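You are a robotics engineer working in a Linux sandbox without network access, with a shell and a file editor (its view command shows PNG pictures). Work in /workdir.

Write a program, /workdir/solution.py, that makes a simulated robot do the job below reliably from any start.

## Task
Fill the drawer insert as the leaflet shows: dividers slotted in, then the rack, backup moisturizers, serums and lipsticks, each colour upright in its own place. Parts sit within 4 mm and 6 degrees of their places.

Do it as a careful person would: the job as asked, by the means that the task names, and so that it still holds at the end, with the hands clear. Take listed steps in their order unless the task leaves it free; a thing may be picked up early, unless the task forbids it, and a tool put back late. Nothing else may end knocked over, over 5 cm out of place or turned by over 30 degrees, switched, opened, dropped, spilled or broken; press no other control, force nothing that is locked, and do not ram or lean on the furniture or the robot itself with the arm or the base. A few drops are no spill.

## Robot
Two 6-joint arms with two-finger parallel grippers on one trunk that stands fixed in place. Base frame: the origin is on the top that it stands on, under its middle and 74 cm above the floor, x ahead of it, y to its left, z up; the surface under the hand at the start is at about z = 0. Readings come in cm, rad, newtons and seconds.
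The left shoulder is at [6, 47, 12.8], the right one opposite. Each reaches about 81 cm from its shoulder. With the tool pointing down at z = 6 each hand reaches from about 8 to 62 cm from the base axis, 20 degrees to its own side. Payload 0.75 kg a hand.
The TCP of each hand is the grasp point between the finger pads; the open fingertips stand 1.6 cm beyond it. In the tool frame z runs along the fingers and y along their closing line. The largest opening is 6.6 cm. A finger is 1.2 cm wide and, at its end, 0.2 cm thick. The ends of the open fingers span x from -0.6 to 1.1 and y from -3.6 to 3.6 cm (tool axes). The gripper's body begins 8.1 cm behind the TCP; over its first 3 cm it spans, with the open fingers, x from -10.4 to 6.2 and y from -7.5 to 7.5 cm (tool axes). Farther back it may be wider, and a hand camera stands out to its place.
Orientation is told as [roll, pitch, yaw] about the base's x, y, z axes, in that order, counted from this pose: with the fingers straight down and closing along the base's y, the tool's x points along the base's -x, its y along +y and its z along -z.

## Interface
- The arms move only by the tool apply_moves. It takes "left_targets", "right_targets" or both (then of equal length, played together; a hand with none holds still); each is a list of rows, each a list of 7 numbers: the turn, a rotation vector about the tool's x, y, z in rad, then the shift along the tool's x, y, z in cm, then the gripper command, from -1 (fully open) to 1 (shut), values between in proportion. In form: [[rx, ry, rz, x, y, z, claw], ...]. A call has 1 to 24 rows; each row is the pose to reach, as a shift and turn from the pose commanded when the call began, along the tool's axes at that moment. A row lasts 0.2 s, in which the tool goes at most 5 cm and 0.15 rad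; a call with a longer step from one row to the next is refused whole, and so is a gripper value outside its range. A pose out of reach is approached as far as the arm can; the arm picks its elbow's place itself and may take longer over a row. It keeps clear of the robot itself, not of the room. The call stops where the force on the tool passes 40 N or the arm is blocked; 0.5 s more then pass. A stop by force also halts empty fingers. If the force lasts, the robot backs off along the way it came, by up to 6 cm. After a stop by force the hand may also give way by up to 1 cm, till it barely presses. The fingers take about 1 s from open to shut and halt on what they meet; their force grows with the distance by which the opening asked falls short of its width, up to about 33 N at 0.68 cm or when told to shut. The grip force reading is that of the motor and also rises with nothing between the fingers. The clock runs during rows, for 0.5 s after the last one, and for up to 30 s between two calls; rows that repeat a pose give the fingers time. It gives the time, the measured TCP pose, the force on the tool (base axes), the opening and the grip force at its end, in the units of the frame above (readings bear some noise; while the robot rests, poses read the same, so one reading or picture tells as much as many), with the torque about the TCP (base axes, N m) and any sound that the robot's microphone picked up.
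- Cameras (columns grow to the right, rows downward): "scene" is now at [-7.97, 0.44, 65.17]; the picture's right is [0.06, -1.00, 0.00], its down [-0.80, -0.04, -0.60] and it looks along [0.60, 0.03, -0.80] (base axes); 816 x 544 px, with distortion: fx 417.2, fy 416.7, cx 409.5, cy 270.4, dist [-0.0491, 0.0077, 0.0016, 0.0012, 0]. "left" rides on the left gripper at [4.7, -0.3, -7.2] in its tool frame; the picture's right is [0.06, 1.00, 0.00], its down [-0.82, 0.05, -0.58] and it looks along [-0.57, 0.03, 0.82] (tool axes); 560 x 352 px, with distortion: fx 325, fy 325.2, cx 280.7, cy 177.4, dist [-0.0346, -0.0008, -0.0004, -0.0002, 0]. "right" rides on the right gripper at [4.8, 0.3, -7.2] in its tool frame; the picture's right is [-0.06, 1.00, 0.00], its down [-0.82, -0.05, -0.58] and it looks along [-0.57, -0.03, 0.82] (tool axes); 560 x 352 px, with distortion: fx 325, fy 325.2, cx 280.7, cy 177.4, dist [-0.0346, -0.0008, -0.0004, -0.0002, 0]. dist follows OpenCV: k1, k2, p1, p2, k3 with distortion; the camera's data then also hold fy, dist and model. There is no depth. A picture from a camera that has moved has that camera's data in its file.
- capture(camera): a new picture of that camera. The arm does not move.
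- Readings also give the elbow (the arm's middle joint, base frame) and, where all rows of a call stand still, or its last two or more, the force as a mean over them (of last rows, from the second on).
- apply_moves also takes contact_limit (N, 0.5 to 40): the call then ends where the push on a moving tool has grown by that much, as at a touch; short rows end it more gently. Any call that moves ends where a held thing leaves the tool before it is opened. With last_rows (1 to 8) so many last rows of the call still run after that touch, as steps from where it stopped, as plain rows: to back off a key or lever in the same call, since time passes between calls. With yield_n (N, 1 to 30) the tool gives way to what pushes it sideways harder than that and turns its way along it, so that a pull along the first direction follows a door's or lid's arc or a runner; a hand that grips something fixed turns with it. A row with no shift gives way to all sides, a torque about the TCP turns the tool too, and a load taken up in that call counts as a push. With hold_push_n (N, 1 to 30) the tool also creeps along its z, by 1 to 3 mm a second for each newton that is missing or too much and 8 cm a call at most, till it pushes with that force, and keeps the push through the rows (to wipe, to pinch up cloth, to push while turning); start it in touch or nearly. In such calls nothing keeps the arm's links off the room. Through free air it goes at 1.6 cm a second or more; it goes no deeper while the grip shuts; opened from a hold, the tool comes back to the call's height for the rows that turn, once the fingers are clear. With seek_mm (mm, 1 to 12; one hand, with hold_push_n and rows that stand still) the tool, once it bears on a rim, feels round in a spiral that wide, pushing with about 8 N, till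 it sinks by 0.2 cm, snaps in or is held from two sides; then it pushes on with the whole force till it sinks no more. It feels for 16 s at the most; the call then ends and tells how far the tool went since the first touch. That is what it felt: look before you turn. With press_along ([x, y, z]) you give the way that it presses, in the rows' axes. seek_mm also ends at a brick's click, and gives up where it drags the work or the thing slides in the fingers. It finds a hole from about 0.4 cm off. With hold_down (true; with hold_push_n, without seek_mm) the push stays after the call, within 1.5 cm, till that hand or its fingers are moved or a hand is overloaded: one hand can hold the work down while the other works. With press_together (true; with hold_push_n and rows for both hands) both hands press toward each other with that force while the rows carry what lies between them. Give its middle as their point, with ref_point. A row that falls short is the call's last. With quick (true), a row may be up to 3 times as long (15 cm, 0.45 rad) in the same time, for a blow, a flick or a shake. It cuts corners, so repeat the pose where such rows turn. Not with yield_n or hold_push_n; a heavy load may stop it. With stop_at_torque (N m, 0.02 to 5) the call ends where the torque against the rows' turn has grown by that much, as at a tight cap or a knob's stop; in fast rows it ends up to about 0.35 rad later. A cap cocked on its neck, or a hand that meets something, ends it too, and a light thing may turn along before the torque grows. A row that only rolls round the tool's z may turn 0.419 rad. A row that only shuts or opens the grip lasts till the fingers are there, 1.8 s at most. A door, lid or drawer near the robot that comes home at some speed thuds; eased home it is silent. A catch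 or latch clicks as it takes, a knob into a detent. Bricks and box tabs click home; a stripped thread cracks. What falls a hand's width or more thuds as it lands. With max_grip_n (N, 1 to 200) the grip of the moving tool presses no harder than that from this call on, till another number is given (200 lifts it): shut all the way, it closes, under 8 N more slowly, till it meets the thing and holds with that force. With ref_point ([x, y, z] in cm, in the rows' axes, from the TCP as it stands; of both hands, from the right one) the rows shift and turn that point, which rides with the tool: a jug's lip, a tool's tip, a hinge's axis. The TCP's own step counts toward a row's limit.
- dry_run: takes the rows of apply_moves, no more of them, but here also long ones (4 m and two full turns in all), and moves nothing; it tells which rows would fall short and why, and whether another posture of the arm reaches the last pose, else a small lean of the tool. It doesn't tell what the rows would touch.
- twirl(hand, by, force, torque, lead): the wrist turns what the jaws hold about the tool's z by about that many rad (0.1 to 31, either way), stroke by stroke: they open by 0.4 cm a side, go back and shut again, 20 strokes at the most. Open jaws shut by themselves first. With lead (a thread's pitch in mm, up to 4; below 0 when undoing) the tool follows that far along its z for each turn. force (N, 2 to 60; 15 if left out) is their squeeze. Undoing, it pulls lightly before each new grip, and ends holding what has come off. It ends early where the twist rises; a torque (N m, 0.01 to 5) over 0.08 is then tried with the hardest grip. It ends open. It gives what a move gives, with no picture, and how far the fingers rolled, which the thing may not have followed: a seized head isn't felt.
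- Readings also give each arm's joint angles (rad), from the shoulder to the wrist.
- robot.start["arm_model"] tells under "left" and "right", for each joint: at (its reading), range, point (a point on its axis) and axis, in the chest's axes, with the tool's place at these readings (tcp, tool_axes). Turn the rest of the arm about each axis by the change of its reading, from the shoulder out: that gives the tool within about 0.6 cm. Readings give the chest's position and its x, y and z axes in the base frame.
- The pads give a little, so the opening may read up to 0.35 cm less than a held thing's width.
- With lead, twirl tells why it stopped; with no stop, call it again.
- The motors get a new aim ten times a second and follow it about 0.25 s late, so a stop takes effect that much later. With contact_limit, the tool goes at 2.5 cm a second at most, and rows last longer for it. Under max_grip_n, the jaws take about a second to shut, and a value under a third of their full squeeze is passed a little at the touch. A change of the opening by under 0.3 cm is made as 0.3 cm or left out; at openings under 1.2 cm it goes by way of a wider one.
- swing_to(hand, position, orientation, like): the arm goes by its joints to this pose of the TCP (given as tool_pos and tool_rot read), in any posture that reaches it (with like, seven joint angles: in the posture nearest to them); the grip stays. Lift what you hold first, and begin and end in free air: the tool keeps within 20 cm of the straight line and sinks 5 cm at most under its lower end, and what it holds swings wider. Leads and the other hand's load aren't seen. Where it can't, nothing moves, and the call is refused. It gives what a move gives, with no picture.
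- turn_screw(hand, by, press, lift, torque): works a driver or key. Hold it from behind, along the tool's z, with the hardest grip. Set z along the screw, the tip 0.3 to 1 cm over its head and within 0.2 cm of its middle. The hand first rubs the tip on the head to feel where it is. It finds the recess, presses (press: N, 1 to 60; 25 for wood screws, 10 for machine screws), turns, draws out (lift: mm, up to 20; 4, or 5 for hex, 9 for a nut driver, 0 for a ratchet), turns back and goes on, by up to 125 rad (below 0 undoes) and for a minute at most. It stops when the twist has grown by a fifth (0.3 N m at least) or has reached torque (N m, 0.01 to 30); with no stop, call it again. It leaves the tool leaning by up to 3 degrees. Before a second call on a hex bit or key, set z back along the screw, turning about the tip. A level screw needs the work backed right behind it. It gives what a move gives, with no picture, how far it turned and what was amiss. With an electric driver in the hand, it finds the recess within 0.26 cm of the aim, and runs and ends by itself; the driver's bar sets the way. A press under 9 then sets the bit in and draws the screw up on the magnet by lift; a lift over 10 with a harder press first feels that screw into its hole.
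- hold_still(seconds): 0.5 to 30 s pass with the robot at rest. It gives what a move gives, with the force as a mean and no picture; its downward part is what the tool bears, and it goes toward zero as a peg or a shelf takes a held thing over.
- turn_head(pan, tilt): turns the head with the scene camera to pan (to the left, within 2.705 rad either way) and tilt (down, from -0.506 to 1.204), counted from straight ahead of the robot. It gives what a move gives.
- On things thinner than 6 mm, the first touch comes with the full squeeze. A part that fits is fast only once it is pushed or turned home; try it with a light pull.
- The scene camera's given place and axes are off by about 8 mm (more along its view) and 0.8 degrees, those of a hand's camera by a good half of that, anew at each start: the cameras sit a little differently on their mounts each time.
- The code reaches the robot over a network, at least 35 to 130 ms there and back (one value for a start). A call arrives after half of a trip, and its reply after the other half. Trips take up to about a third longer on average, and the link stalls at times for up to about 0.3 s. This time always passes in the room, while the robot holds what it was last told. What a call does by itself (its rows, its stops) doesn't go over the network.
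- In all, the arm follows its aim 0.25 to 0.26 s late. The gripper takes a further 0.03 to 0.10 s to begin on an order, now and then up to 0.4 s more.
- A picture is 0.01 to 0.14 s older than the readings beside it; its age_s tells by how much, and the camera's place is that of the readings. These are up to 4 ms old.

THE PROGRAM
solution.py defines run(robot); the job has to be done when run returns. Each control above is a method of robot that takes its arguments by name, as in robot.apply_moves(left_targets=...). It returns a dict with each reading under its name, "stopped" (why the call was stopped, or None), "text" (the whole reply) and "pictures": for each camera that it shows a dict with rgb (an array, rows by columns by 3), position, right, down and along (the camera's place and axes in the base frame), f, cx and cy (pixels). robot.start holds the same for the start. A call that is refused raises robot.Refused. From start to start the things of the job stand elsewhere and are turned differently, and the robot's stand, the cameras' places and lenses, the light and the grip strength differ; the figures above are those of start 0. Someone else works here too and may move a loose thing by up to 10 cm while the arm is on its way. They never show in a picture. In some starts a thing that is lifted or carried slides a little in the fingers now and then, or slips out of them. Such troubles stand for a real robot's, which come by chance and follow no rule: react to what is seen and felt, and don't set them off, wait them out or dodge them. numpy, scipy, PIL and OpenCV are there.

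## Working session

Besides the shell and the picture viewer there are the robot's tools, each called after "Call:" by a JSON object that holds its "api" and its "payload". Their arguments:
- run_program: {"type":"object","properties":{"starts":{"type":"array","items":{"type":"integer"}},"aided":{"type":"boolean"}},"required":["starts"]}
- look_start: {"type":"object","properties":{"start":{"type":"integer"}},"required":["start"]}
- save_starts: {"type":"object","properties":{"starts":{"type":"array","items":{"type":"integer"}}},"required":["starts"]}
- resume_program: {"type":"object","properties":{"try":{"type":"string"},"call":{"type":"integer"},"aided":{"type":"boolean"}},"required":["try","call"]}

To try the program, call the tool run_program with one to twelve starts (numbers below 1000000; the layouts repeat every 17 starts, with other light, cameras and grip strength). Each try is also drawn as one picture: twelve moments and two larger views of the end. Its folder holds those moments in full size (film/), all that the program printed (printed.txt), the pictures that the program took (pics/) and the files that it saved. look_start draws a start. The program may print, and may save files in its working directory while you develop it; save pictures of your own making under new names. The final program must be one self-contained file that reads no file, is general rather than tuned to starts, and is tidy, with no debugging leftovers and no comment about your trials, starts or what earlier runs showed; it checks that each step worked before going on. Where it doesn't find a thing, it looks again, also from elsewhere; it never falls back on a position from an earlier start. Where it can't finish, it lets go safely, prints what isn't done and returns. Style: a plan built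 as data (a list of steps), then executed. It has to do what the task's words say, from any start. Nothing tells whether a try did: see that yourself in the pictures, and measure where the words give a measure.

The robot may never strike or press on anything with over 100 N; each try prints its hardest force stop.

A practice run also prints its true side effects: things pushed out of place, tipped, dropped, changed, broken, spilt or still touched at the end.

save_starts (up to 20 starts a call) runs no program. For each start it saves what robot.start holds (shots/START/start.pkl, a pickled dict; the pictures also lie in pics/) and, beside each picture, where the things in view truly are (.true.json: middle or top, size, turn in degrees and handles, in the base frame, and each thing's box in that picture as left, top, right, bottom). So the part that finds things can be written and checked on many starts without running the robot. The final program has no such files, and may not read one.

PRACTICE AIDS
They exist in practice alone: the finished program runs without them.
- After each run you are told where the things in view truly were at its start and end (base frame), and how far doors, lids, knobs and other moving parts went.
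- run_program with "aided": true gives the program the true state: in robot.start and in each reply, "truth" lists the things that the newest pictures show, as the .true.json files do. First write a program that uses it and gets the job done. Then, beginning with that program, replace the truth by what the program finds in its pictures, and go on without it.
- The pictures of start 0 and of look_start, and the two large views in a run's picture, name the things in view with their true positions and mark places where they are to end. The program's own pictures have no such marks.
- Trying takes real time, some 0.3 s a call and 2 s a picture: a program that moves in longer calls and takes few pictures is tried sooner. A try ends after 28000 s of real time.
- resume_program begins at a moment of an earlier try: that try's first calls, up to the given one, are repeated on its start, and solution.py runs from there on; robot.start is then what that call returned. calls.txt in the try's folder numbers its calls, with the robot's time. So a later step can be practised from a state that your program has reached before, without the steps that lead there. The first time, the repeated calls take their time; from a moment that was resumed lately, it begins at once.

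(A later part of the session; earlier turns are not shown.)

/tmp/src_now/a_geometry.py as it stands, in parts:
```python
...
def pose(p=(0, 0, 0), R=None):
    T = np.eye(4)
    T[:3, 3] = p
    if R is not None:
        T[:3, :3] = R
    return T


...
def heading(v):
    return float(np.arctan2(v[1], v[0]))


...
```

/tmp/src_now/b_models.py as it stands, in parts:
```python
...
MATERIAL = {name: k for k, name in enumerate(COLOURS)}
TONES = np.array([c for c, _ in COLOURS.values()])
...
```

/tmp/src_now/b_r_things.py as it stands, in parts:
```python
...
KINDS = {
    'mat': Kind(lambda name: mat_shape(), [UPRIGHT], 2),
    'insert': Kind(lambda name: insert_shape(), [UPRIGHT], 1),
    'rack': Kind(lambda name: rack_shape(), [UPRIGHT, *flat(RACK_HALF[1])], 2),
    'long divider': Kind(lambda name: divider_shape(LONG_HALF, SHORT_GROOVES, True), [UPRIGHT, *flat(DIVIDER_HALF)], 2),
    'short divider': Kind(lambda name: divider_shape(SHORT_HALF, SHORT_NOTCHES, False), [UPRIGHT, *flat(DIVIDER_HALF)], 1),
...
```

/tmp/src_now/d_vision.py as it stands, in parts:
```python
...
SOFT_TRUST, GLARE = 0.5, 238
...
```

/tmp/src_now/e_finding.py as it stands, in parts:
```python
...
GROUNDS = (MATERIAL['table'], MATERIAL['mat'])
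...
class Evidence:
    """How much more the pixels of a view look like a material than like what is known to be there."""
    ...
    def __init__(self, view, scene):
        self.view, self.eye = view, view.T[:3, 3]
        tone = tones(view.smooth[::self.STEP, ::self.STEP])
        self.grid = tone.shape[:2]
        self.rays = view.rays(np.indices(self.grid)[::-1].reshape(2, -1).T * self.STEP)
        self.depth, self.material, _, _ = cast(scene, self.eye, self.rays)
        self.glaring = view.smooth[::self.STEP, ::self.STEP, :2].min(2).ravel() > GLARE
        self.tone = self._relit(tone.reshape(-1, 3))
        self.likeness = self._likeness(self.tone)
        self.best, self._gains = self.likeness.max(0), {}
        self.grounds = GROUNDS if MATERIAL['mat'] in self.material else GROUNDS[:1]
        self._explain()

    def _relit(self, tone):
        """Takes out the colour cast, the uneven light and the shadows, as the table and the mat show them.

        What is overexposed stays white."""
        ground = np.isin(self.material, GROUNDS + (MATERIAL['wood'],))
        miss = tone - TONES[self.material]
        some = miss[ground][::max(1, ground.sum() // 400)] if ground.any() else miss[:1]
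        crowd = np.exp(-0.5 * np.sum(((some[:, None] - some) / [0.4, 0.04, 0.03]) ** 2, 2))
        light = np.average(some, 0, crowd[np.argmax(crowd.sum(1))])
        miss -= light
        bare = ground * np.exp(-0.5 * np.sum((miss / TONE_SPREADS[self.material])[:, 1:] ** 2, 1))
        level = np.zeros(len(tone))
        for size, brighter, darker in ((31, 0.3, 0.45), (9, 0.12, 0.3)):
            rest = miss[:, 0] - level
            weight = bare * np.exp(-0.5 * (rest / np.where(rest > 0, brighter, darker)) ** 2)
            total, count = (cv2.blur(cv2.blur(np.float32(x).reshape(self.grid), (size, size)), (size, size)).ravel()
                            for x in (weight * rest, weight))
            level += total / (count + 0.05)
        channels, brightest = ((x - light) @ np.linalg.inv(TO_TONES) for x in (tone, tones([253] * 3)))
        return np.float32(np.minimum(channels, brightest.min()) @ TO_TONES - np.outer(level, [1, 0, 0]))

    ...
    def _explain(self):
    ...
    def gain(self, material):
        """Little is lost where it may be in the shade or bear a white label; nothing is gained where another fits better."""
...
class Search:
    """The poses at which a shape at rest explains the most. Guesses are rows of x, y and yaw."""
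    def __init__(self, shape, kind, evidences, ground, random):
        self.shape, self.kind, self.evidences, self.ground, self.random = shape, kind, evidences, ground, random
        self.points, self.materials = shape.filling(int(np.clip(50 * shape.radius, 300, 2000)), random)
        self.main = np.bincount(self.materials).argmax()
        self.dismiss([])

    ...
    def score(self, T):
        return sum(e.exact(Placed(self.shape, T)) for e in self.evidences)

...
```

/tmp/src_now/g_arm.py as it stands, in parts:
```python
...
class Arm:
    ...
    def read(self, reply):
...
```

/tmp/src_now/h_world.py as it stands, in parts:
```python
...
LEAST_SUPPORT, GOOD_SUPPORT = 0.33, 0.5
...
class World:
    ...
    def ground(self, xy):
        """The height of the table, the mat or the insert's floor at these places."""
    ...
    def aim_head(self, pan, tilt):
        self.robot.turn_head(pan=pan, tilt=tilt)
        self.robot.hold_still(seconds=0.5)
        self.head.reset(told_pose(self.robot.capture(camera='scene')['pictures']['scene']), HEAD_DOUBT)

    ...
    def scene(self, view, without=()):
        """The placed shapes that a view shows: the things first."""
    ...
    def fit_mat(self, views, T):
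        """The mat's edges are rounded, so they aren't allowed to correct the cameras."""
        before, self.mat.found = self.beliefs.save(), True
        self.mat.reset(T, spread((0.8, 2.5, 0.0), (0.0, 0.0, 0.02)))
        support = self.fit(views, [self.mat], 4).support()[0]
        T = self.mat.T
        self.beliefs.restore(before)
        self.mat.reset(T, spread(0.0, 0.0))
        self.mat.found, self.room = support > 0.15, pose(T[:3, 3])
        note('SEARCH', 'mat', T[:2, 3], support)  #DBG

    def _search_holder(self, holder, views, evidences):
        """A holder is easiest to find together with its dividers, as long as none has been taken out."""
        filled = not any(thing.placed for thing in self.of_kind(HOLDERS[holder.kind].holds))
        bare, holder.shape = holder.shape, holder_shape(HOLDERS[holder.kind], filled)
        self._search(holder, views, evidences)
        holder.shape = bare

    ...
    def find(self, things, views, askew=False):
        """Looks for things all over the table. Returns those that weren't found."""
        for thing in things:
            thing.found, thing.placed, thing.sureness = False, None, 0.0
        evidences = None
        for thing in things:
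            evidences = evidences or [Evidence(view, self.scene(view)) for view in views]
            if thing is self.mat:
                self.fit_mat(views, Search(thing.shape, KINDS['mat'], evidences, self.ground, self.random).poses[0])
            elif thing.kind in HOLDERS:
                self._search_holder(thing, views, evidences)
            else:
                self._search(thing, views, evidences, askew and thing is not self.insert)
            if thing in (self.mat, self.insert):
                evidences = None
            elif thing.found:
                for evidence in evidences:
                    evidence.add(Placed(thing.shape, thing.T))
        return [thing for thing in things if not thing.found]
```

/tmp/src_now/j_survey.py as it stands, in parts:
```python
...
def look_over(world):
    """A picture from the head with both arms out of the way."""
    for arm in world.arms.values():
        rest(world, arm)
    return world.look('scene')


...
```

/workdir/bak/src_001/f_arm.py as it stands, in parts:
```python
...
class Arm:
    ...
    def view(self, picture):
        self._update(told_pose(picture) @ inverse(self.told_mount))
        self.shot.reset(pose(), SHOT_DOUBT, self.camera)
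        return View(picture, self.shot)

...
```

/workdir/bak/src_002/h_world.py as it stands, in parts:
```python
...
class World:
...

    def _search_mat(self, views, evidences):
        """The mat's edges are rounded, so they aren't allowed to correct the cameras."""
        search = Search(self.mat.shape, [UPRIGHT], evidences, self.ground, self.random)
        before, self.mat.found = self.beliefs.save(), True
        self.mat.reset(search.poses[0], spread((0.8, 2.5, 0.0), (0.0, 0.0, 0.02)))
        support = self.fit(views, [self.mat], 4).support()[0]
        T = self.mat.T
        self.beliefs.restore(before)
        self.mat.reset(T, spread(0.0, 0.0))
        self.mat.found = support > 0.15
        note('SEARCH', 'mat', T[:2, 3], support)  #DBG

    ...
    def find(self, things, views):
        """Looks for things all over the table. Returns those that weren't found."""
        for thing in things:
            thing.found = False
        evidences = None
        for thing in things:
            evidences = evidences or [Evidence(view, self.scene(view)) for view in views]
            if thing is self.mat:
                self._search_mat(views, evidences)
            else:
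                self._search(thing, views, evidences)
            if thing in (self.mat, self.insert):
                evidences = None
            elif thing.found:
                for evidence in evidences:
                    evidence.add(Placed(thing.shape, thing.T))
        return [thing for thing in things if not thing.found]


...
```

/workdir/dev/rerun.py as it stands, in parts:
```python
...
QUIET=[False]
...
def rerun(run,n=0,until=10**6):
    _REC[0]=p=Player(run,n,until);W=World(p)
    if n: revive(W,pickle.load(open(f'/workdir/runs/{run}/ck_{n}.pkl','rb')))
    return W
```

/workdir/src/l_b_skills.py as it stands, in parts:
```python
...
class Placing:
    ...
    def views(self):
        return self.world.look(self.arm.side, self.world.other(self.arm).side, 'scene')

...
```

```bash
cd /workdir; grep -h "SEARCH mat" runs/02[0-7]_*/notes.txt | awk '{print $NF}' | sort -n | head -20 | tr '\n' ' '; echo; cat src/d_vision.py
```

```text
0.519 0.549 0.59 0.593 0.598 0.601 0.607 0.612 0.613 0.616 0.619 0.623 0.626 0.627 0.628 0.634 0.635 0.64 0.641 0.642 
# ----------------------------------------------------------------------------
# Pictures, and fitting the models' edges to them
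# ----------------------------------------------------------------------------


def told_pose(picture):
    return squared(pose(picture['position'], np.array([picture[k] for k in ('right', 'down', 'along')], float).T))


class View:
    """A picture, the frame from which it was taken, and how the arms stood then."""

    def __init__(self, picture, frame, camera=None, postures=None):
        self.frame, self.camera, self.postures = frame, camera, postures
        self.rgb = np.asarray(picture['rgb'], np.float32)
        self.smooth = cv2.GaussianBlur(self.rgb, (0, 0), 0.6)
        self.size = np.array(self.rgb.shape[1::-1])
        self.focal = np.array([picture['f'], picture.get('fy', picture['f'])], float)
        self.centre = np.array([picture['cx'], picture['cy']], float)
        self.dist = np.array(picture.get('dist', np.zeros(5)), float)

    @property
    def T(self):
        return self.frame.T

    def _bend(self, xy):
        k1, k2, p1, p2, k3 = self.dist
        x, y = xy[..., 0], xy[..., 1]
        r2 = np.minimum(x * x + y * y, 3.0)
        k = 1 + r2 * (k1 + r2 * (k2 + r2 * k3))
        return np.stack([x * k + 2 * p1 * x * y + p2 * (r2 + 2 * x * x),
                         y * k + p1 * (r2 + 2 * y * y) + 2 * p2 * x * y], -1)

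    def project(self, points):
        """Pixels and depths of points of the base frame."""
        c = apply(inverse(self.T), points)
        z = c[..., 2]
        return self._bend(c[..., :2] / np.maximum(z, 0.3)[..., None]) * self.focal + self.centre, z

    def rays(self, pixels):
        want = (np.asarray(pixels, float) - self.centre) / self.focal
        xy = want.copy()
        for _ in range(6):
            xy += want - self._bend(xy)
        return unit(np.concatenate([xy, np.ones_like(xy[..., :1])], -1)) @ self.T[:3, :3].T

    def shows(self, pixels, depth, margin=3):
        return (depth > 1) & np.all((pixels > margin) & (pixels < self.size - 1 - margin), -1)

    def sample(self, pixels, image=None):
        image = self.smooth if image is None else image
        flat = np.asarray(pixels, np.float32).reshape(-1, 2)
        count = len(flat)
        flat = np.concatenate([flat, np.zeros((512 - count % 512, 2), np.float32)]).reshape(-1, 512, 2)
        out = cv2.remap(image, flat, None, cv2.INTER_LINEAR, borderMode=cv2.BORDER_REPLICATE)
        return out.reshape((-1,) + image.shape[2:])[:count].reshape(np.shape(pixels)[:-1] + image.shape[2:])


# Hollow edges, the holes' bevelled rims and edges in glare are less sharply placed than others.
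SOFT_TRUST, GLARE = 0.5, 238
# How far the tones may be off where the picture is overexposed.
GLARE_SPREAD = np.array([0.3, 0.15, 0.1])
# How much thicker or thinner a thing may look than its model: in pixels, and in cm.
SWELL = (0.3, 0.012)
# Points of one thing err together, so all of them tell no more than this many independent ones.
POINTS_WORTH = 120


class Edges:
    """Points on the visible edges of a thing, each with the steps in the picture that may be it."""

    CHOICES = 4

    def __init__(self, view, thing, scene, step=5.0):
        self.view, self.thing = view, thing
        eye = view.T[:3, 3]
        points, tangents = thing.shape.outline(apply(inverse(thing.T), eye))
        pixels, depth = view.project(apply(thing.T, points))
        along = view.project(apply(thing.T, points + tangents))[0] - pixels
        length = np.linalg.norm(along, axis=1)
        keep = view.shows(pixels, depth) & (length > 0.25 * np.linalg.norm(tangents, axis=1) * view.focal[0] / np.maximum(depth, 1))
        keep &= np.diff(np.floor(np.cumsum(np.where(keep, np.minimum(length / step, 1), 0))), prepend=0) > 0
        index = np.flatnonzero(keep)
        pixels, across = pixels[index], unit(along[index]) @ [[0, 1.0], [-1.0, 0]]
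        to_point = apply(thing.T, points[index]) - eye
        reach = np.linalg.norm(to_point, axis=1)
        rays = np.concatenate([unit(to_point), view.rays(pixels - 1.3 * across), view.rays(pixels + 1.3 * across)])
        t, material, normal, owner = (np.split(x, 3) for x in cast(scene, eye, rays))
        differs = (material[1] != material[2]) | (np.sum(normal[1] * normal[2], 1) < 0.7)
        drop = np.minimum(t[1], 500) - np.minimum(t[2], 500)
        drop = np.sign(drop) * (np.abs(drop) > 1.0 + 0.02 * reach)
        keep = (t[0] > reach - 0.06) & (differs | (drop != 0))
        tone = [TONES[material[k]] + np.outer(SIDE_SHADE * (np.maximum(normal[k][:, 2], 0) - 1), [1, 0, 0]) for k in (1, 2)]
        self.index, self.across = index[keep], across[keep]
        self.points = points[self.index]
        self.sides = np.stack([material[1], material[2]], 1)[keep]
        self.change = (tone[1] - tone[0] + np.outer(drop * DROP_SHADE, [1, 0, 0]))[keep]
        self.leeway = (TONE_SPREADS[material[1]] ** 2 + TONE_SPREADS[material[2]] ** 2)[keep]
        self.trust = np.where((t[1] + t[2] < 2 * reach)[keep] | np.any(self.sides == MATERIAL['hole'], 1), SOFT_TRUST, 1.0)
        self.leeway[:, 0] += 0.03 * (np.sum((normal[1] - normal[2]) ** 2, 1) + np.abs(drop))[keep]
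        own = np.array([placed.shape is thing.shape for placed in scene] + [False], float)
        self.swell = ((own[owner[1]] - own[owner[2]]) * np.hypot(SWELL[0], SWELL[1] * view.focal[0] / reach))[keep]

    def __len__(self):
        return len(self.points)

    @property
    def worth(self):
        return POINTS_WORTH / (POINTS_WORTH + len(self))

    def search(self, reach):
        """Finds the steps within reach pixels and how much each looks like the expected one."""
        view = self.view
        pixels = view.project(apply(self.thing.T, self.points))[0]
        s = np.arange(-reach - 3, reach + 3.1, 0.5)
        line = pixels[:, None] + s[:, None] * self.across[:, None]
        along = (self.across @ [[0, 1.0], [-1.0, 0]])[:, None]
        profile = sum(view.sample(line + k * along) for k in (-2, -1, 0, 1, 2)) / 5
        slope = np.linalg.norm(profile[:, 7:-5] - profile[:, 5:-7], axis=2)
        self.trust[profile[:, np.abs(s) <= 3].mean(2).max(1) > GLARE] = SOFT_TRUST
        tone = tones(profile)
        change = tone[:, 12:] - tone[:, :-12]
        change[..., 0] = tone[:, 10:-2, 0] - tone[:, 2:-10, 0]
        glare = np.clip((profile.max(2, keepdims=True) - GLARE) / 12, 0, 1)
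        leeway = self.leeway[:, None] + (0.25 * self.change[:, None]) ** 2 + (np.maximum(glare[:, 12:], glare[:, :-12]) * GLARE_SPREAD) ** 2
        miss = np.sum((change - self.change[:, None]) ** 2 / leeway, 2)
        strength = np.sum((change / TONE_NOISE) ** 2, 2)
        rival = cv2.dilate(slope, np.ones((1, 13), np.uint8))
        crisp = slope - 0.5 * cv2.blur(slope, (13, 1))
        crisp = np.maximum(crisp, 0) ** 2
        weight = (1 + miss / 6) ** -3 * strength / (strength + 9) * crisp / (crisp + 6 + (0.2 * rival) ** 2)
        before, at, after = slope[:, :-2], slope[:, 1:-1], slope[:, 2:]
        peak = (at > before) & (at >= after) & view.shows(line[:, 7:-7], 9.0, 1)
        weight = np.where(peak, weight[:, 1:-1], 0)
        place = s[7:-7] + 0.25 * np.clip((before - after) / np.minimum(before - 2 * at + after, -1e-6), -1, 1)
        best = np.argsort(-weight, 1)[:, :self.CHOICES + reach // 8]
        self.weight = np.take_along_axis(weight, best, 1)
        self.found = np.take_along_axis(place, best, 1) + np.sum(pixels * self.across, 1)[:, None]

    def misses(self):
        """The distances from the points to the steps found."""
        pixels = self.view.project(apply(self.thing.T, self.points))[0]
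        return (self.found - np.sum(pixels * self.across, 1)[:, None]) * self.trust[:, None]

    def slopes(self):
        """How far the points move across their edges with a nudge of the thing, and of the camera."""
        T = self.thing.T
        world = apply(T, self.points)
        pixels = self.view.project(world + np.r_[np.zeros((1, 3)), np.eye(3) * 0.01][:, None])[0]
        level = np.sum(pixels * self.across, 2)
        grad = (level[1:] - level[0]).T / 0.01 * self.trust[:, None]
        return np.c_[grad, np.cross(world - T[:3, 3], grad)], -np.c_[grad, np.cross(world - self.view.T[:3, 3], grad)]

    def support(self, width=1.0):
        """For each point, how well the picture bears it out (0 to 1)."""
        near = np.exp(-0.5 * (self.misses() / width) ** 2)
        return np.max(np.minimum(self.weight * 4, 1) * near, 1)


EDGE_NOISE = 0.9
OUTLIER = 0.02


class Steps:
    """The steps found near all edge points, as a linear problem in unknowns of unit variance."""

    def __init__(self, miss, weight, worth, J, mean):
        self.miss, self.weight, self.worth, self.J, self.mean = miss, weight, worth, J, mean

    def settle(self, x, width):
        """Robust least squares in which each point leans on the steps near it."""
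        for w in np.r_[np.geomspace(width, 0.8, 7), 0.7, 0.7]:
            r = self.miss - (self.J @ x)[:, None]
            p = self.weight * np.exp(-0.5 * (r / w) ** 2)
            p *= self.worth[:, None] / (p.sum(1, keepdims=True) + OUTLIER)
            noise = max(w, EDGE_NOISE) ** 2
            H = (self.J * p.sum(1)[:, None]).T @ self.J / noise + np.eye(len(x))
            x = x + np.linalg.solve(H, self.J.T @ np.sum(p * r, 1) / noise + self.mean - x)
        return x, H

    def merits(self, tries, width, skip=1):
        r = self.miss[::skip, :, None] - (self.J[::skip] @ tries.T)[:, None]
        p = np.sum(self.weight[::skip, :, None] * np.exp(-0.5 * (r / width) ** 2), 1)
        return 0.5 * skip * self.worth[::skip] @ np.log1p(p / OUTLIER) - 0.5 * np.sum((tries - self.mean) ** 2, 1)

    def solve(self, doubt, share, random):
        """The best of many starts, for points that may be off by doubt pixels."""
        size = len(self.mean)
        starts, width = [np.zeros(size)], float(np.clip(doubt, 1.2, 3.0))
        if doubt <= 1.2:
            return self.settle(starts[0], width)
        tries = random.normal(size=(int(min(1500, 60 * doubt)), size)) * share
        width = max(1.5, 0.3 * doubt)
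        order = np.argsort(-self.merits(tries, width, max(1, len(self.J) // 300)))
        starts += list(tries[order[:int(min(12, 3 + doubt))]])
        results = []
        for _ in range(3):
            results += [self.settle(x, width) for x in starts]
            x, H = results[int(np.argmax(self.merits(np.array([r[0] for r in results]), 0.8)))]
            results, width = [(x, H)], min(width, 2.0)
            loose = np.eye(size) + (H - np.eye(size)) * min(0.1, 0.6 / self.worth.sum())
            starts = x + random.normal(size=(8, size)) @ np.linalg.cholesky(np.linalg.inv(loose)).T
        return x, H


class Fit:
    """Corrects the beliefs so that the edges of things lie on the edges in pictures.

    pairs lists (view, thing) to match; scene(view) gives the placed shapes that may hide them.
    With a seed, the fit begins at a pose drawn from the beliefs and not at the likeliest one."""

    def __init__(self, beliefs, pairs, scene, rounds=3, seed=0, step=5.0):
        frames = list(dict.fromkeys(f for view, thing in pairs for f in (view.frame, thing)))
        used = np.flatnonzero(np.any([f.jacobian() for f in frames], (0, 1)))
        values, vectors = np.linalg.eigh(beliefs.cov[np.ix_(used, used)])
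        values, vectors = values[values > 1e-11], vectors[:, values > 1e-11]
        to_states = beliefs.cov[:, used] @ vectors / np.sqrt(values)
        random, size = np.random.default_rng(seed), len(values)
        self.moved, H = random.normal(size=size) * (seed > 0), np.eye(size)
        beliefs.correct(to_states @ self.moved)
        for turn in range(rounds):
            shapes = {view: scene(view) for view in dict(pairs)}
            self.nudges = {f: f.jacobian() @ to_states for f in frames}
            self.edges = [e for e in (Edges(view, thing, shapes[view], step) for view, thing in pairs) if len(e)]
            if not self.edges:
                break
            doubts = [np.sqrt(np.percentile(np.sum(self._slopes(e) ** 2, 1), 80)) * 0.3 ** turn for e in self.edges]
            for e, doubt in zip(self.edges, doubts):
                e.search(int(np.clip(3 * doubt + 3, 4, 70)))
            x, H = self.steps().solve(max(doubts), 0.4 ** turn, random)
            self.moved += x[:size]
            beliefs.correct(to_states @ x[:size])
            for e, swelling in zip(self.edges, x[size:]):
                e.found -= swelling * e.swell[:, None]
        beliefs.cov -= to_states @ (np.eye(size) - np.linalg.inv(H)[:size, :size]) @ to_states.T

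    def _slopes(self, edges):
        by_thing, by_camera = edges.slopes()
        return by_thing @ self.nudges[edges.thing] + by_camera @ self.nudges[edges.view.frame]

    def steps(self):
        most = max(e.weight.shape[1] for e in self.edges)

        def stack(rows):
            return np.concatenate([np.pad(r, ((0, 0), (0, most - r.shape[1]))) for r in rows])

        worth = np.concatenate([np.full(len(e), e.worth) for e in self.edges])
        J = np.c_[np.concatenate([self._slopes(e) for e in self.edges]), block_diag(*[e.swell * e.trust for e in self.edges]).T]
        return Steps(stack(e.misses() for e in self.edges), stack(e.weight for e in self.edges), worth,
                     J, np.pad(-self.moved, (0, len(self.edges))))

    def merit(self, thing, par):
        """By how much the support of a thing's edges is above par, summed over what the points are worth."""
        return sum(e.worth * np.sum(e.support() - par) for e in self.edges if e.thing is thing)

    def support(self, thing=None, view=None):
        """How well the pictures bear out the edges (0 to 1), and how many points were looked at."""
        each = [e.support() for e in self.edges if thing in (None, e.thing) and view in (None, e.view)]
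        each = np.concatenate(each + [np.zeros(0)])
        return each.sum() / max(len(each), 1), len(each)
```

```bash
cd /workdir; export OMP_NUM_THREADS=1; cat src/b_r_things.py; cat src/b_parts.py | sed -n 1,81p; cat > dev/t52.py <<'E'
exec(open('/workdir/dev/rerun.py').read())
QUIET[0]=True
W=rerun(sys.argv[1])
W.aim_head(0,.95);views=look_over(W)
e=Evidence(views[0],W.scene(views[0]))
S=Search(W.mat.shape,KINDS['mat'],[e],W.ground,W.random)
for T in S.poses: print(T[:3,3].round(1),round(heading(T[:3,0]),3),S.score(T))
print('true',S.score(pose((35.3,5.3,0))))
g=e.gain(MATERIAL['mat']).reshape(e.grid)
im=np.uint8(np.clip(128+g*50,0,255));im=cv2.resize(im,None,fx=2,fy=2,interpolation=0)
cv2.imwrite('/workdir/v/a.png',np.vstack([np.dstack([im]*3),np.uint8(views[0].rgb[...,::-1])]))
E
python3 dev/t52.py 029_start141
```

```text
# A stance is a way to rest on a level surface: the turn from upright, and the origin's height.
Stance = namedtuple('Stance', 'R lift')
UPRIGHT = Stance(np.eye(3), 0.0)


def lying(radius):
    return Stance(rot_y(np.pi / 2), radius)


def flat(half):
    return [Stance(rot_x(s * np.pi / 2), half) for s in (1, -1)]


# build makes the shape from a name; turns counts the yaws that look alike (0 for round things).
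Kind = namedtuple('Kind', 'build stances turns')
KINDS = {
    'mat': Kind(lambda name: mat_shape(), [UPRIGHT], 2),
    'insert': Kind(lambda name: insert_shape(), [UPRIGHT], 1),
    'rack': Kind(lambda name: rack_shape(), [UPRIGHT, *flat(RACK_HALF[1])], 2),
    'long divider': Kind(lambda name: divider_shape(LONG_HALF, SHORT_GROOVES, True), [UPRIGHT, *flat(DIVIDER_HALF)], 2),
    'short divider': Kind(lambda name: divider_shape(SHORT_HALF, SHORT_NOTCHES, False), [UPRIGHT, *flat(DIVIDER_HALF)], 1),
    'long holder': Kind(lambda name: holder_shape(HOLDERS[name]), [UPRIGHT], 2),
    'short holder': Kind(lambda name: holder_shape(HOLDERS[name]), [UPRIGHT], 2),
    'jar': Kind(jar_shape, [UPRIGHT, lying(2.7)], 0),
    'serum': Kind(serum_shape, [UPRIGHT, lying(1.79)], 0),
    'lipstick': Kind(lipstick_shape, [UPRIGHT, lying(0.92)], 0),
}

# The leaflet's colours, from left to right.
JARS = ('white', 'blue', 'pink', 'green')
SERUMS = ('brown', 'black', 'yellow', 'teal')
LIPSTICKS = ('red', 'pink', 'orange', 'purple', 'black')

# The names and kinds of all things, large ones first.
INVENTORY = ([(kind, kind) for kind in ('mat', 'insert', 'rack')]
             + [(f'{c} jar', 'jar') for c in JARS]
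             + [(kind, kind) for kind in HOLDERS] + [(f'long divider {k}', 'long divider') for k in (1, 2)]
             + [(f'short divider {k}', 'short divider') for k in (1, 2, 3)]
             + [(f'{c} serum', 'serum') for c in SERUMS] + [(f'{c} lipstick', 'lipstick') for c in LIPSTICKS])
# Every part has its origin under its middle. The insert's x points to its back wall.
PAINT = 0.004
RIM, FLOOR, SEAT = 3.7, 0.8, 0.88
OUTER, INNER = (10.3, 14.9), (9.42, 14.0)
GROOVE_DEPTH, GROOVE_HALF = 0.41, 0.237
LONG_GROOVES, SHORT_GROOVES = (2.755, -3.24), (7.1, 0.0, -7.1)
DIVIDER_HALF, DIVIDER_HEIGHT, NOTCH_HALF = 0.21, 2.8, 0.26
LONG_HALF, SHORT_HALF, SHORT_NOTCHES = 14.33, 7.05, (-5.9, 0.1)
RACK_HALF, RACK_HEIGHT, HOLE_PITCH, HOLE_FLOOR = (13.8, 2.32), 4.1, 5.2, 1.33
MAT_HALF, MAT_HEIGHT = (16.3, 43.7), 0.9
HOLDER_HEIGHT, SLOT_HALF = 0.93, 0.3

Holder = namedtuple('Holder', 'holds length slots bars half')
HOLDERS = {'long holder': Holder('long divider', LONG_HALF, (1.72, -1.72), 10.6, 3.45),
           'short holder': Holder('short divider', SHORT_HALF, (3.5, 0.0, -3.5), 4.47, 5.25)}


def insert_shape():
    (X, Y), (x, y), tall, deep = OUTER, INNER, (0.07, RIM), (FLOOR, RIM + PAINT)
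    solids = [block('wood', (-x, x), (-y, y), (0.07, FLOOR)), block('label', (-X - 0.03, -X), (-4.82, 4.82), (0.87, 2.96))]
    for s in (1, -1):
        solids += [block('wood', (s * x, s * X), (-Y, Y), tall), block('wood', (-X, X), (s * y, s * Y), tall)]
        solids += [block('groove', (g - GROOVE_HALF, g + GROOVE_HALF), (s * (y - PAINT), s * (y + GROOVE_DEPTH)), deep)
                   for g in LONG_GROOVES]
    solids += [block('groove', (x - PAINT, x + GROOVE_DEPTH), (g - GROOVE_HALF, g + GROOVE_HALF), deep) for g in SHORT_GROOVES]
    return Shape(*solids)


def divider_shape(half, notches, notches_up):
    halves = [(0.0, DIVIDER_HEIGHT / 2), (DIVIDER_HEIGHT / 2, DIVIDER_HEIGHT)]
    whole, notched = halves if notches_up else halves[::-1]
    ends = [-half] + [x + s * NOTCH_HALF for x in sorted(notches) for s in (-1, 1)] + [half]
    across = (-DIVIDER_HALF, DIVIDER_HALF)
    return Shape(block('divider', (-half, half), across, whole),
                 *[block('divider', span, across, notched) for span in zip(ends[::2], ends[1::2])])


def rack_shape():
    (x, y), z = RACK_HALF, RACK_HEIGHT
    return Shape(block('rack', (-x, x), (-y, y), (0.0, z)),
                 *[cone('hole', (z - 0.05, z + 0.05), 1.13, x=k * HOLE_PITCH) for k in range(-2, 3)])


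def jar_shape(paint):
    return Shape(cone(paint, (0.15, 3.0), 2.66), cone(paint, (3.0, 4.7), 2.7), cone(paint, (4.7, 4.8), 2.7, 2.6))


def serum_shape(paint):
    return Shape(cone(paint, (0.07, 5.1), 1.79), cone(paint, (5.1, 5.8), 1.79, 1.02), cone('steel', (5.8, 7.05), 1.02),
                 cone('rubber', (7.05, 8.45), 0.57), cone('rubber', (8.45, 9.0), 0.57, 0.35))


def lipstick_shape(paint):
    return Shape(cone(paint, (0.0, 2.72), 0.89), cone('gold', (2.72, 3.27), 0.92), cone(paint, (3.27, 7.43), 0.92))


def holder_shape(holder, filled=False):
    ends = [-holder.half] + [y + s * SLOT_HALF for y in sorted(holder.slots) for s in (-1, 1)] + [holder.half]
    bars = [block('holder', (x - 0.8, x + 0.8), span, (0.0, HOLDER_HEIGHT))
            for x in (holder.bars, -holder.bars) for span in zip(ends[::2], ends[1::2])]
    dividers = [block('divider', (-holder.length, holder.length), (y - DIVIDER_HALF, y + DIVIDER_HALF), (0.0, DIVIDER_HEIGHT))
                for y in holder.slots]
    return Shape(*bars, *dividers * filled)


def mat_shape():
    x, y = MAT_HALF
    return Shape(block('mat', (-x, x), (-y, y), (MAT_HEIGHT - 0.1, MAT_HEIGHT)))


# The work place, from the middle of the mat: the table, the leaflet and the bin behind it, and a wall to the left.
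TABLE = Shape(block('table', (-41.0, 37.0), (-60.5, 57.5), (-3.0, 0.0)))
FURNITURE = [Shape(block('unknown', (17.1, 39.0), (6.5, 53.5), (0.0, 28.0), (30.0, 39.0))),
             Shape(block('unknown', (20.6, 42.0), (-63.5, -25.5), (0.0, 13.0), (17.6, 44.0), (-65.5, -21.5)))]
WALL = 58.0
WORK_AREA = np.array([[1.0, -70.0], [64.0, 66.0]])

# The camera's stand and the feet of the arms.
FEET = [Shape(cone('stand', (0.0, 1.5), 5.6), block('stand', (-3.0, 3.5), (-3.2, 3.2), (1.5, 45.0), (-14.0, -8.0)))]
FEET += [Shape(cone('robot', (0.0, 1.2), 11.2, x=6.0, y=y), cone('robot', (1.2, 16.0), 6.3, x=6.0, y=y),
               block('robot', (-13.0, 0.0), (y - 5.5, y + 5.5), (0.0, 9.0))) for y in (47.0, -47.0)]
[47.1 -0.8  0. ] -3.123 [-2070.458  1728.803]
[47.3  2.   0. ] 0.006 [-2071.954  1704.974]
[33.8 16.7  0. ] -2.721 [-2353.061  1996.006]
true [-3323.388  2201.807]
```

View /workdir/v/a.png

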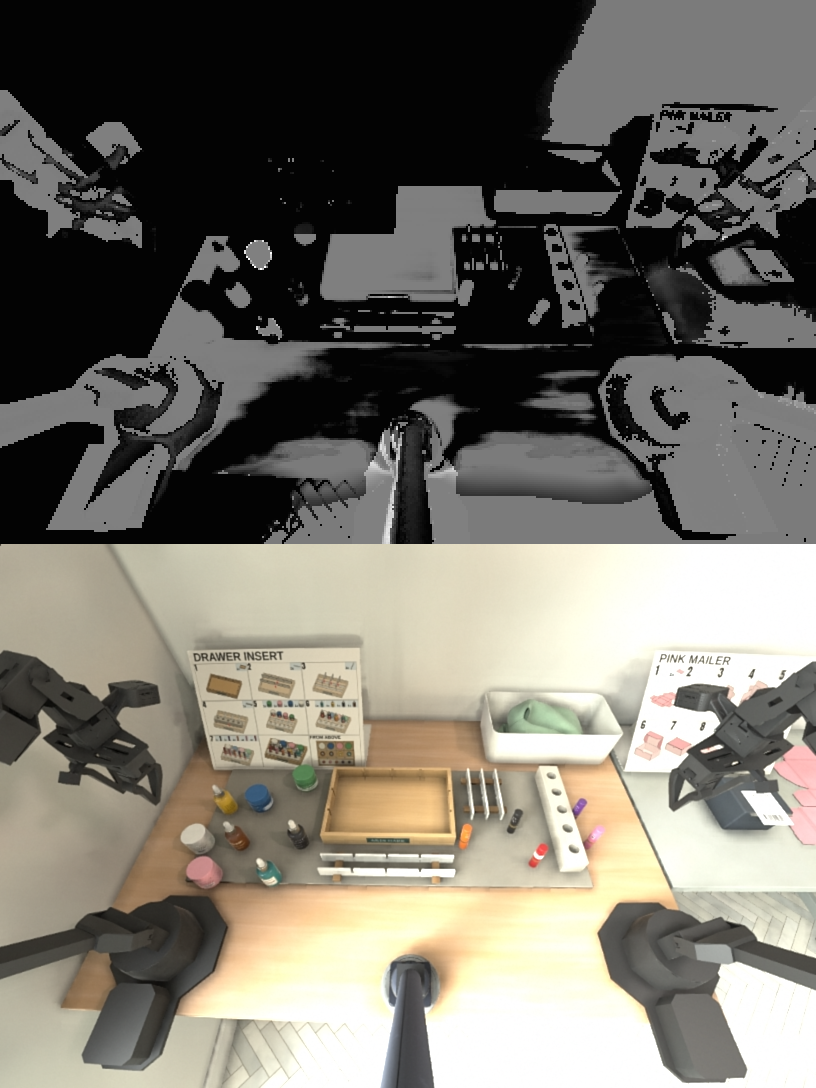

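```bash
cd /workdir; export OMP_NUM_THREADS=1; python3 - <<'E'
import re
p='src/e_finding.py';s=open(p).read()
s=s.replace("""        self.glaring = view.smooth[::self.STEP, ::self.STEP, :2].min(2).ravel() > GLARE
""","""        self.grounds = GROUNDS if MATERIAL['mat'] in self.material else GROUNDS[:1]
        self.glaring = view.smooth[::self.STEP, ::self.STEP, :2].min(2).ravel() > GLARE
""")
s=s.replace("""        self.grounds = GROUNDS if MATERIAL['mat'] in self.material else GROUNDS[:1]
        self._explain()
""","""        self._explain()
""")
s=s.replace("""        What is overexposed stays white.\"\"\"
""","""        Until the mat is found, any point of the table may be on it. What is overexposed stays white.\"\"\"
""")
s=s.replace("""        some = miss[ground][::max(1, ground.sum() // 400)] if ground.any() else miss[:1]
""","""        sample = np.flatnonzero(ground)[::max(1, ground.sum() // 400)] if ground.any() else [0]
        some = np.concatenate([miss[sample]] + [tone[sample] - TONES[m] for m in GROUNDS if m not in self.grounds])
""")
open(p,'w').write(s)
E
sed -n 12,45p src/e_finding.py; python3 dev/t52.py 029_start141; ls shots | wc -l; ls shots | sort -n | tr '\n' ' '; cat dev/lib.py; du -sh shots runs; df -h /workdir | tail -1
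```

```text
    STEP, MOST = 2, 2.5

    def __init__(self, view, scene):
        self.view, self.eye = view, view.T[:3, 3]
        tone = tones(view.smooth[::self.STEP, ::self.STEP])
        self.grid = tone.shape[:2]
        self.rays = view.rays(np.indices(self.grid)[::-1].reshape(2, -1).T * self.STEP)
        self.depth, self.material, _, _ = cast(scene, self.eye, self.rays)
        self.grounds = GROUNDS if MATERIAL['mat'] in self.material else GROUNDS[:1]
        self.glaring = view.smooth[::self.STEP, ::self.STEP, :2].min(2).ravel() > GLARE
        self.tone = self._relit(tone.reshape(-1, 3))
        self.likeness = self._likeness(self.tone)
        self.best, self._gains = self.likeness.max(0), {}
        self._explain()

    def _relit(self, tone):
        """Takes out the colour cast, the uneven light and the shadows, as the table and the mat show them.

        Until the mat is found, any point of the table may be on it. What is overexposed stays white."""
        ground = np.isin(self.material, GROUNDS + (MATERIAL['wood'],))
        miss = tone - TONES[self.material]
        sample = np.flatnonzero(ground)[::max(1, ground.sum() // 400)] if ground.any() else [0]
        some = np.concatenate([miss[sample]] + [tone[sample] - TONES[m] for m in GROUNDS if m not in self.grounds])
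        crowd = np.exp(-0.5 * np.sum(((some[:, None] - some) / [0.4, 0.04, 0.03]) ** 2, 2))
        light = np.average(some, 0, crowd[np.argmax(crowd.sum(1))])
        miss -= light
        bare = ground * np.exp(-0.5 * np.sum((miss / TONE_SPREADS[self.material])[:, 1:] ** 2, 1))
        level = np.zeros(len(tone))
        for size, brighter, darker in ((31, 0.3, 0.45), (9, 0.12, 0.3)):
            rest = miss[:, 0] - level
            weight = bare * np.exp(-0.5 * (rest / np.where(rest > 0, brighter, darker)) ** 2)
            total, count = (cv2.blur(cv2.blur(np.float32(x).reshape(self.grid), (size, size)), (size, size)).ravel()
                            for x in (weight * rest, weight))
            level += total / (count + 0.05)
[35.2  4.7  0. ] 0.002 [ 528.253 2197.888]
[32.6  5.3  0. ] -0.214 [  66.695 2214.023]
true [ 520.609 2201.807]
17
0 1 2 3 4 5 6 7 8 9 10 11 12 13 14 15 16 import glob,os,pickle,sys,time,json
sys.path.insert(0,'/workdir/dev')
for _f in sorted(glob.glob('/workdir/src/*.py')): exec(compile(open(_f).read(),_f,'exec'))
np.set_printoptions(precision=3,suppress=True,linewidth=170)
def draw(view,edges,scale=2,flip=None,crop=None,gamma=1):
    im=np.ascontiguousarray((255*(np.clip(view.rgb[...,::-1],0,255)/255)**gamma).astype(np.uint8))
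    im=cv2.resize(im,None,fx=scale,fy=scale,interpolation=cv2.INTER_CUBIC)
    for e in edges:
        if e.view is not view: continue
        px=view.project(apply(e.thing.T,e.points))[0]; s=e.support() if hasattr(e,'weight') else np.ones(len(px))
        for p,k in zip(px,s):
            cv2.circle(im,tuple(int(v) for v in np.round(((p+.5)*scale-.5)*16)),10 if scale<3 else 18,(0,255,0) if k>.4 else (0,0,255),-1,cv2.LINE_AA,4)
    if crop is not None: im=im[int(crop[1]*scale):int(crop[3]*scale),int(crop[0]*scale):int(crop[2]*scale)]
    if view.size[0]<600 if flip is None else flip: im=im[::-1,::-1]
    return np.ascontiguousarray(im)
def render(view,scene,scale=1,alpha=.5,flip=None,gamma=1):
    """picture with the outlines of the rendered models"""
    W,H=(view.size*scale).astype(int);px=(np.stack(np.meshgrid(np.arange(W),np.arange(H)),-1).reshape(-1,2)+.5)/scale-.5
    r=[cast(scene,view.T[:3,3],view.rays(c)) for c in np.array_split(px,max(1,len(px)//30000))]
    d,m,n,o=[np.concatenate(x) for x in zip(*r)];lab=(o*64+m).reshape(H,W);n=n.reshape(H,W,3)
    ed=np.zeros((H,W),bool)
    ed[1:]|=(lab[1:]!=lab[:-1])|(np.sum(n[1:]*n[:-1],2)<.6);ed[:,1:]|=(lab[:,1:]!=lab[:,:-1])|(np.sum(n[:,1:]*n[:,:-1],2)<.6)
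    im=draw(view,[],scale,False,None,gamma)[:H,:W];im[ed]=im[ed]*(1-alpha)+np.array([0,255,0])*alpha
    if view.size[0]<600 if flip is None else flip: im=im[::-1,::-1]
    return np.ascontiguousarray(im)
def tile(ims,cols,out):
    ims=list(ims);H=max(i.shape[0] for i in ims);W=max(i.shape[1] for i in ims)
    ims=[np.pad(i,((0,H-i.shape[0]),(0,W-i.shape[1]),(0,0))) for i in ims]
    while len(ims)%cols: ims.append(ims[0]*0)
    cv2.imwrite(out,np.vstack([np.hstack(ims[i:i+cols]) for i in range(0,len(ims),cols)]))
def bundle(P,sig,build,items,iters=8,widths=(3,2.5,2,1.5,1.2,1,.8,.8),step=4):
    """Fits shape parameters. build(P)->{key:Shape}; items: (beliefs, [(view,thing)], scene()); things carry .key"""
    P0=dict(P);keys=[k for k in P if sig.get(k,.3)>0];n=len(keys)
    Ls=[]
    for B,_,_ in items:
        w,V=np.linalg.eigh(B.cov);Ls.append([V[:,w>1e-10]*np.sqrt(w[w>1e-10]),np.zeros((w>1e-10).sum())])
    for it in range(iters):
        w=widths[min(it,len(widths)-1)]
        S=build(P); D=[build({**P,k:P[k]+1e-5}) for k in keys]
        A=np.diag([1/sig.get(k,.3)**2 for k in keys]);b=A@np.array([P0[k]-P[k] for k in keys]);back=[];sup=[]
        for (B,pairs,scene),Lu in zip(items,Ls):
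            L,u=Lu;H=np.eye(len(u));g=-u.copy();C=np.zeros((len(u),n))
            for f in B.frames:
                if getattr(f,'key',None) in S: f.shape=S[f.key]
            for v,th in pairs:
                e=Edges(v,th,scene(v),step)
                if len(e)<5: continue
                e.search(int(3*w+2)); miss=e.misses();Jt,Jc=e.slopes(); J=(Jt@th.jacobian()+Jc@v.frame.jacobian())@L
                Jp=np.zeros((len(e),n))
                if getattr(th,'key',None) in S:
                  eye=apply(inverse(th.T),v.T[:3,3]);base=th.shape.outline(eye)[0]
                  for k,Sk in enumerate(D):
                    o=Sk[th.key].outline(eye)[0]
                    if len(o)==len(base): Jp[:,k]=np.sum(((o-base)[e.index]/1e-5)@th.T[:3,:3].T*Jt[:,:3],1)
                  sup.append(e.support().mean())
                Jp[np.abs(Jp)>1e3]=0
                p=e.weight*np.exp(-.5*(miss/w)**2);p/=p.sum(1,keepdims=True)+OUTLIER
                W=p.sum(1)[:,None];r=(p*miss).sum(1)
                H+=(J*W).T@J;g+=J.T@r;C+=(J*W).T@Jp;A+=(Jp*W).T@Jp;b+=Jp.T@r
            Hi=np.linalg.inv(H);A-=C.T@Hi@C;b-=C.T@Hi@g;back.append((B,Lu,Hi,g,C))
        d=np.linalg.solve(A,b)*1.2
        for k,x in zip(keys,d): P[k]+=x
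        for B,Lu,Hi,g,C in back: du=Hi@(g-C@d);Lu[1]+=du;B.correct(Lu[0]@du)
    S=build(P)
    for B,_,_ in items:
        for f in B.frames:
            if getattr(f,'key',None) in S: f.shape=S[f.key]
    print('support',round(np.mean(sup),3),{k:round(float(P[k]),3) for k in keys})
    return P
def note(*a): pass
class Try:
    """the recorded calls of a try; reply(n) has its pictures loaded"""
    def __init__(s,run):
        s.dir=glob.glob(f'/workdir/runs/{run}/')[0];s.calls=[]
        with open(s.dir+'replies.pkl','rb') as f:
            try:
                while 1: s.calls.append(pickle.load(f))
            except (EOFError,pickle.UnpicklingError): pass
        files=sorted(glob.glob(s.dir+'pics/*.png'),key=lambda f:int(os.path.basename(f).split('_')[0]));s.files={}
        for c in('left','right','scene'):
            mine=[f for f in files if f.endswith(c+'.png')];want=[n for n,k in enumerate(s.calls) if c in k[2].get('pictures',{})]
            s.files.update({(n,c):f for n,f in zip(want,mine)})
    def reply(s,n):
        r=dict(s.calls[n][2])
        r['pictures']={c:dict(p,rgb=cv2.imread(s.files[n,c])[...,::-1].copy() if (n,c) in s.files else np.zeros((544,816,3) if c=='scene' else (352,560,3),np.uint8)) for c,p in r.get('pictures',{}).items()}
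        return r
    def pics(s):
        return [(int(w[0][1:-1]),w[2],w[3]) for w in map(str.split,open(s.dir+'notes.txt')) if w[1]=='PIC']
60M	shots
7.7G	runs
/dev/vda        252G  9.2G   72G  12% /
```

View /workdir/v/a.png

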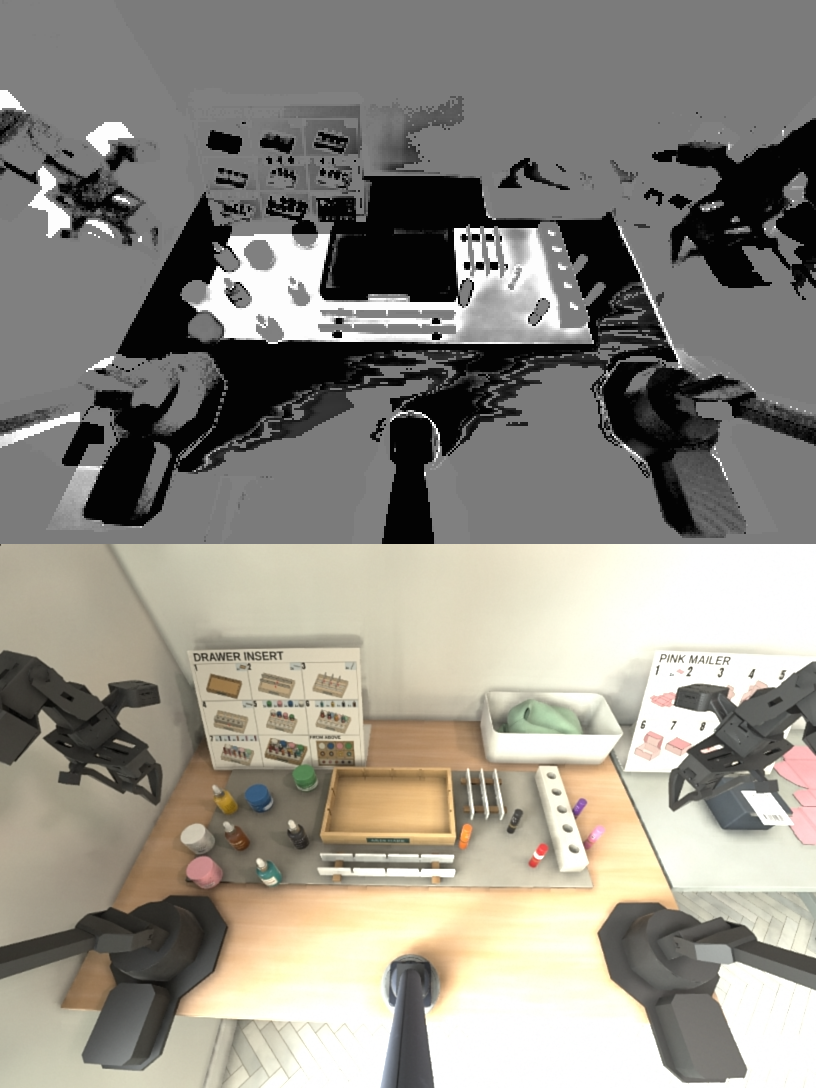

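```bash
cd /workdir; export OMP_NUM_THREADS=1; python3 - <<'E'
p='src/e_finding.py';s=open(p).read()
s=s.replace("def __init__(self, view, scene):\n        self.view, self.eye = view, view.T[:3, 3]","def __init__(self, view, scene, mat_found):\n        self.view, self.eye, self.grounds = view, view.T[:3, 3], GROUNDS if mat_found else GROUNDS[:1]")
s=s.replace("""        self.grounds = GROUNDS if MATERIAL['mat'] in self.material else GROUNDS[:1]
""","")
open(p,'w').write(s)
p='src/h_world.py';s=open(p).read()
s=s.replace("Evidence(view, self.scene(view)) for","Evidence(view, self.scene(view), self.mat.found) for")
s=s.replace("""        self.mat.found, self.room = support > 0.15, pose(T[:3, 3])
""","""        self.mat.found = support > LEAST_SUPPORT
        if self.mat.found:
            self.room = pose(T[:3, 3])
""")
s=s.replace("""                self.fit_mat(views, Search(thing.shape, KINDS['mat'], evidences, self.ground, self.random).poses[0])
""","""                self._search_mat(views, evidences)
""")
s=s.replace("""    def _search_holder(self""","""    def _search_mat(self, views, evidences):
        for T in Search(self.mat.shape, KINDS['mat'], evidences, self.ground, self.random).poses:
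            if not self.mat.found:
                self.fit_mat(views, T)

    def _search_holder(self""")
open(p,'w').write(s)
E
grep -n "Evidence(" src/*.py dev/*.py | cut -c1-150; sed -i 's/W.scene(views\[0\]))/W.scene(views[0]),False)/' dev/t52.py; python3 - <<'E'
import pickle
s=pickle.load(open('/workdir/shots/0/start.pkl','rb'));print(s.keys());print(s['pictures']['scene'].keys())
E
ls shots/0 shots/0/pics
```

```text
src/h_world.py:281:            evidences = evidences or [Evidence(view, self.scene(view), self.mat.found) for view in views]
dev/t19.py:4:    vs=W.look('scene');W.find([W.mat,W.insert],vs);v=vs[0];E=Evidence(v,W.scene(v))
dev/t24.py:3:    W=offline(run);W.aim_head(0,0);v=W.look('scene')[0];e=Evidence(v,W.scene(v));log.clear()
dev/t52.py:5:e=Evidence(views[0],W.scene(views[0]))
dict_keys(['stopped', 'text', 'time', 'left_tool_pos', 'left_tool_rot', 'left_ft_force', 'left_moment', 'left_finger_gap', 'left_grip_force', 'left_joint angles', 'left_elbow', 'right_tool_pos', 'right_tool_rot', 'right_ft_force', 'right_moment', 'right_finger_gap', 'right_grip_force', 'right_joint angles', 'right_elbow', 'chest position', 'chest axes', 'head pan, tilt', 'pictures', 'arm_model'])
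dict_keys(['position', 'right', 'down', 'along', 'f', 'cx', 'cy', 'fy', 'dist', 'model', 'age_s', 'rgb'])
shots/0:
cal.pkl
pics
start.pkl

shots/0/pics:
000_left.json
000_left.png
000_left.true.json
000_right.json
000_right.png
000_right.true.json
000_scene.json
000_scene.png
000_scene.true.json
```

Call:
{"api": "save_starts", "payload": {"starts": [300,301,302,303,304,305,306,307,308,309,310,311,312,313,314,315,316,317,318,319]}}

```text
shots/300: start.pkl, pics/000_scene.true.json, pics/000_right.true.json, pics/000_left.true.json
shots/301: start.pkl, pics/000_scene.true.json, pics/000_right.true.json, pics/000_left.true.json
shots/302: start.pkl, pics/000_scene.true.json, pics/000_right.true.json, pics/000_left.true.json
shots/303: start.pkl, pics/000_scene.true.json, pics/000_right.true.json, pics/000_left.true.json
shots/304: start.pkl, pics/000_scene.true.json, pics/000_right.true.json, pics/000_left.true.json
shots/305: start.pkl, pics/000_scene.true.json, pics/000_right.true.json, pics/000_left.true.json
shots/306: start.pkl, pics/000_scene.true.json, pics/000_right.true.json, pics/000_left.true.json
shots/307: start.pkl, pics/000_scene.true.json, pics/000_right.true.json, pics/000_left.true.json
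shots/308: start.pkl, pics/000_scene.true.json, pics/000_right.true.json, pics/000_left.true.json
shots/309: start.pkl, pics/000_scene.true.json, pics/000_right.true.json, pics/000_left.true.json
shots/310: start.pkl, pics/000_scene.true.json, pics/000_right.true.json, pics/000_left.true.json
shots/311: start.pkl, pics/000_scene.true.json, pics/000_right.true.json, pics/000_left.true.json
shots/312: start.pkl, pics/000_scene.true.json, pics/000_right.true.json, pics/000_left.true.json
shots/313: start.pkl, pics/000_scene.true.json, pics/000_right.true.json, pics/000_left.true.json
shots/314: start.pkl, pics/000_scene.true.json, pics/000_right.true.json, pics/000_left.true.json
shots/315: start.pkl, pics/000_scene.true.json, pics/000_right.true.json, pics/000_left.true.json
shots/316: start.pkl, pics/000_scene.true.json, pics/000_right.true.json, pics/000_left.true.json
shots/317: start.pkl, pics/000_scene.true.json, pics/000_right.true.json, pics/000_left.true.json
shots/318: start.pkl, pics/000_scene.true.json, pics/000_right.true.json, pics/000_left.true.json
shots/319: start.pkl, pics/000_scene.true.json, pics/000_right.true.json, pics/000_left.true.json
```

```bash
ls /workdir/shots | wc -l
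```

```text
37
```

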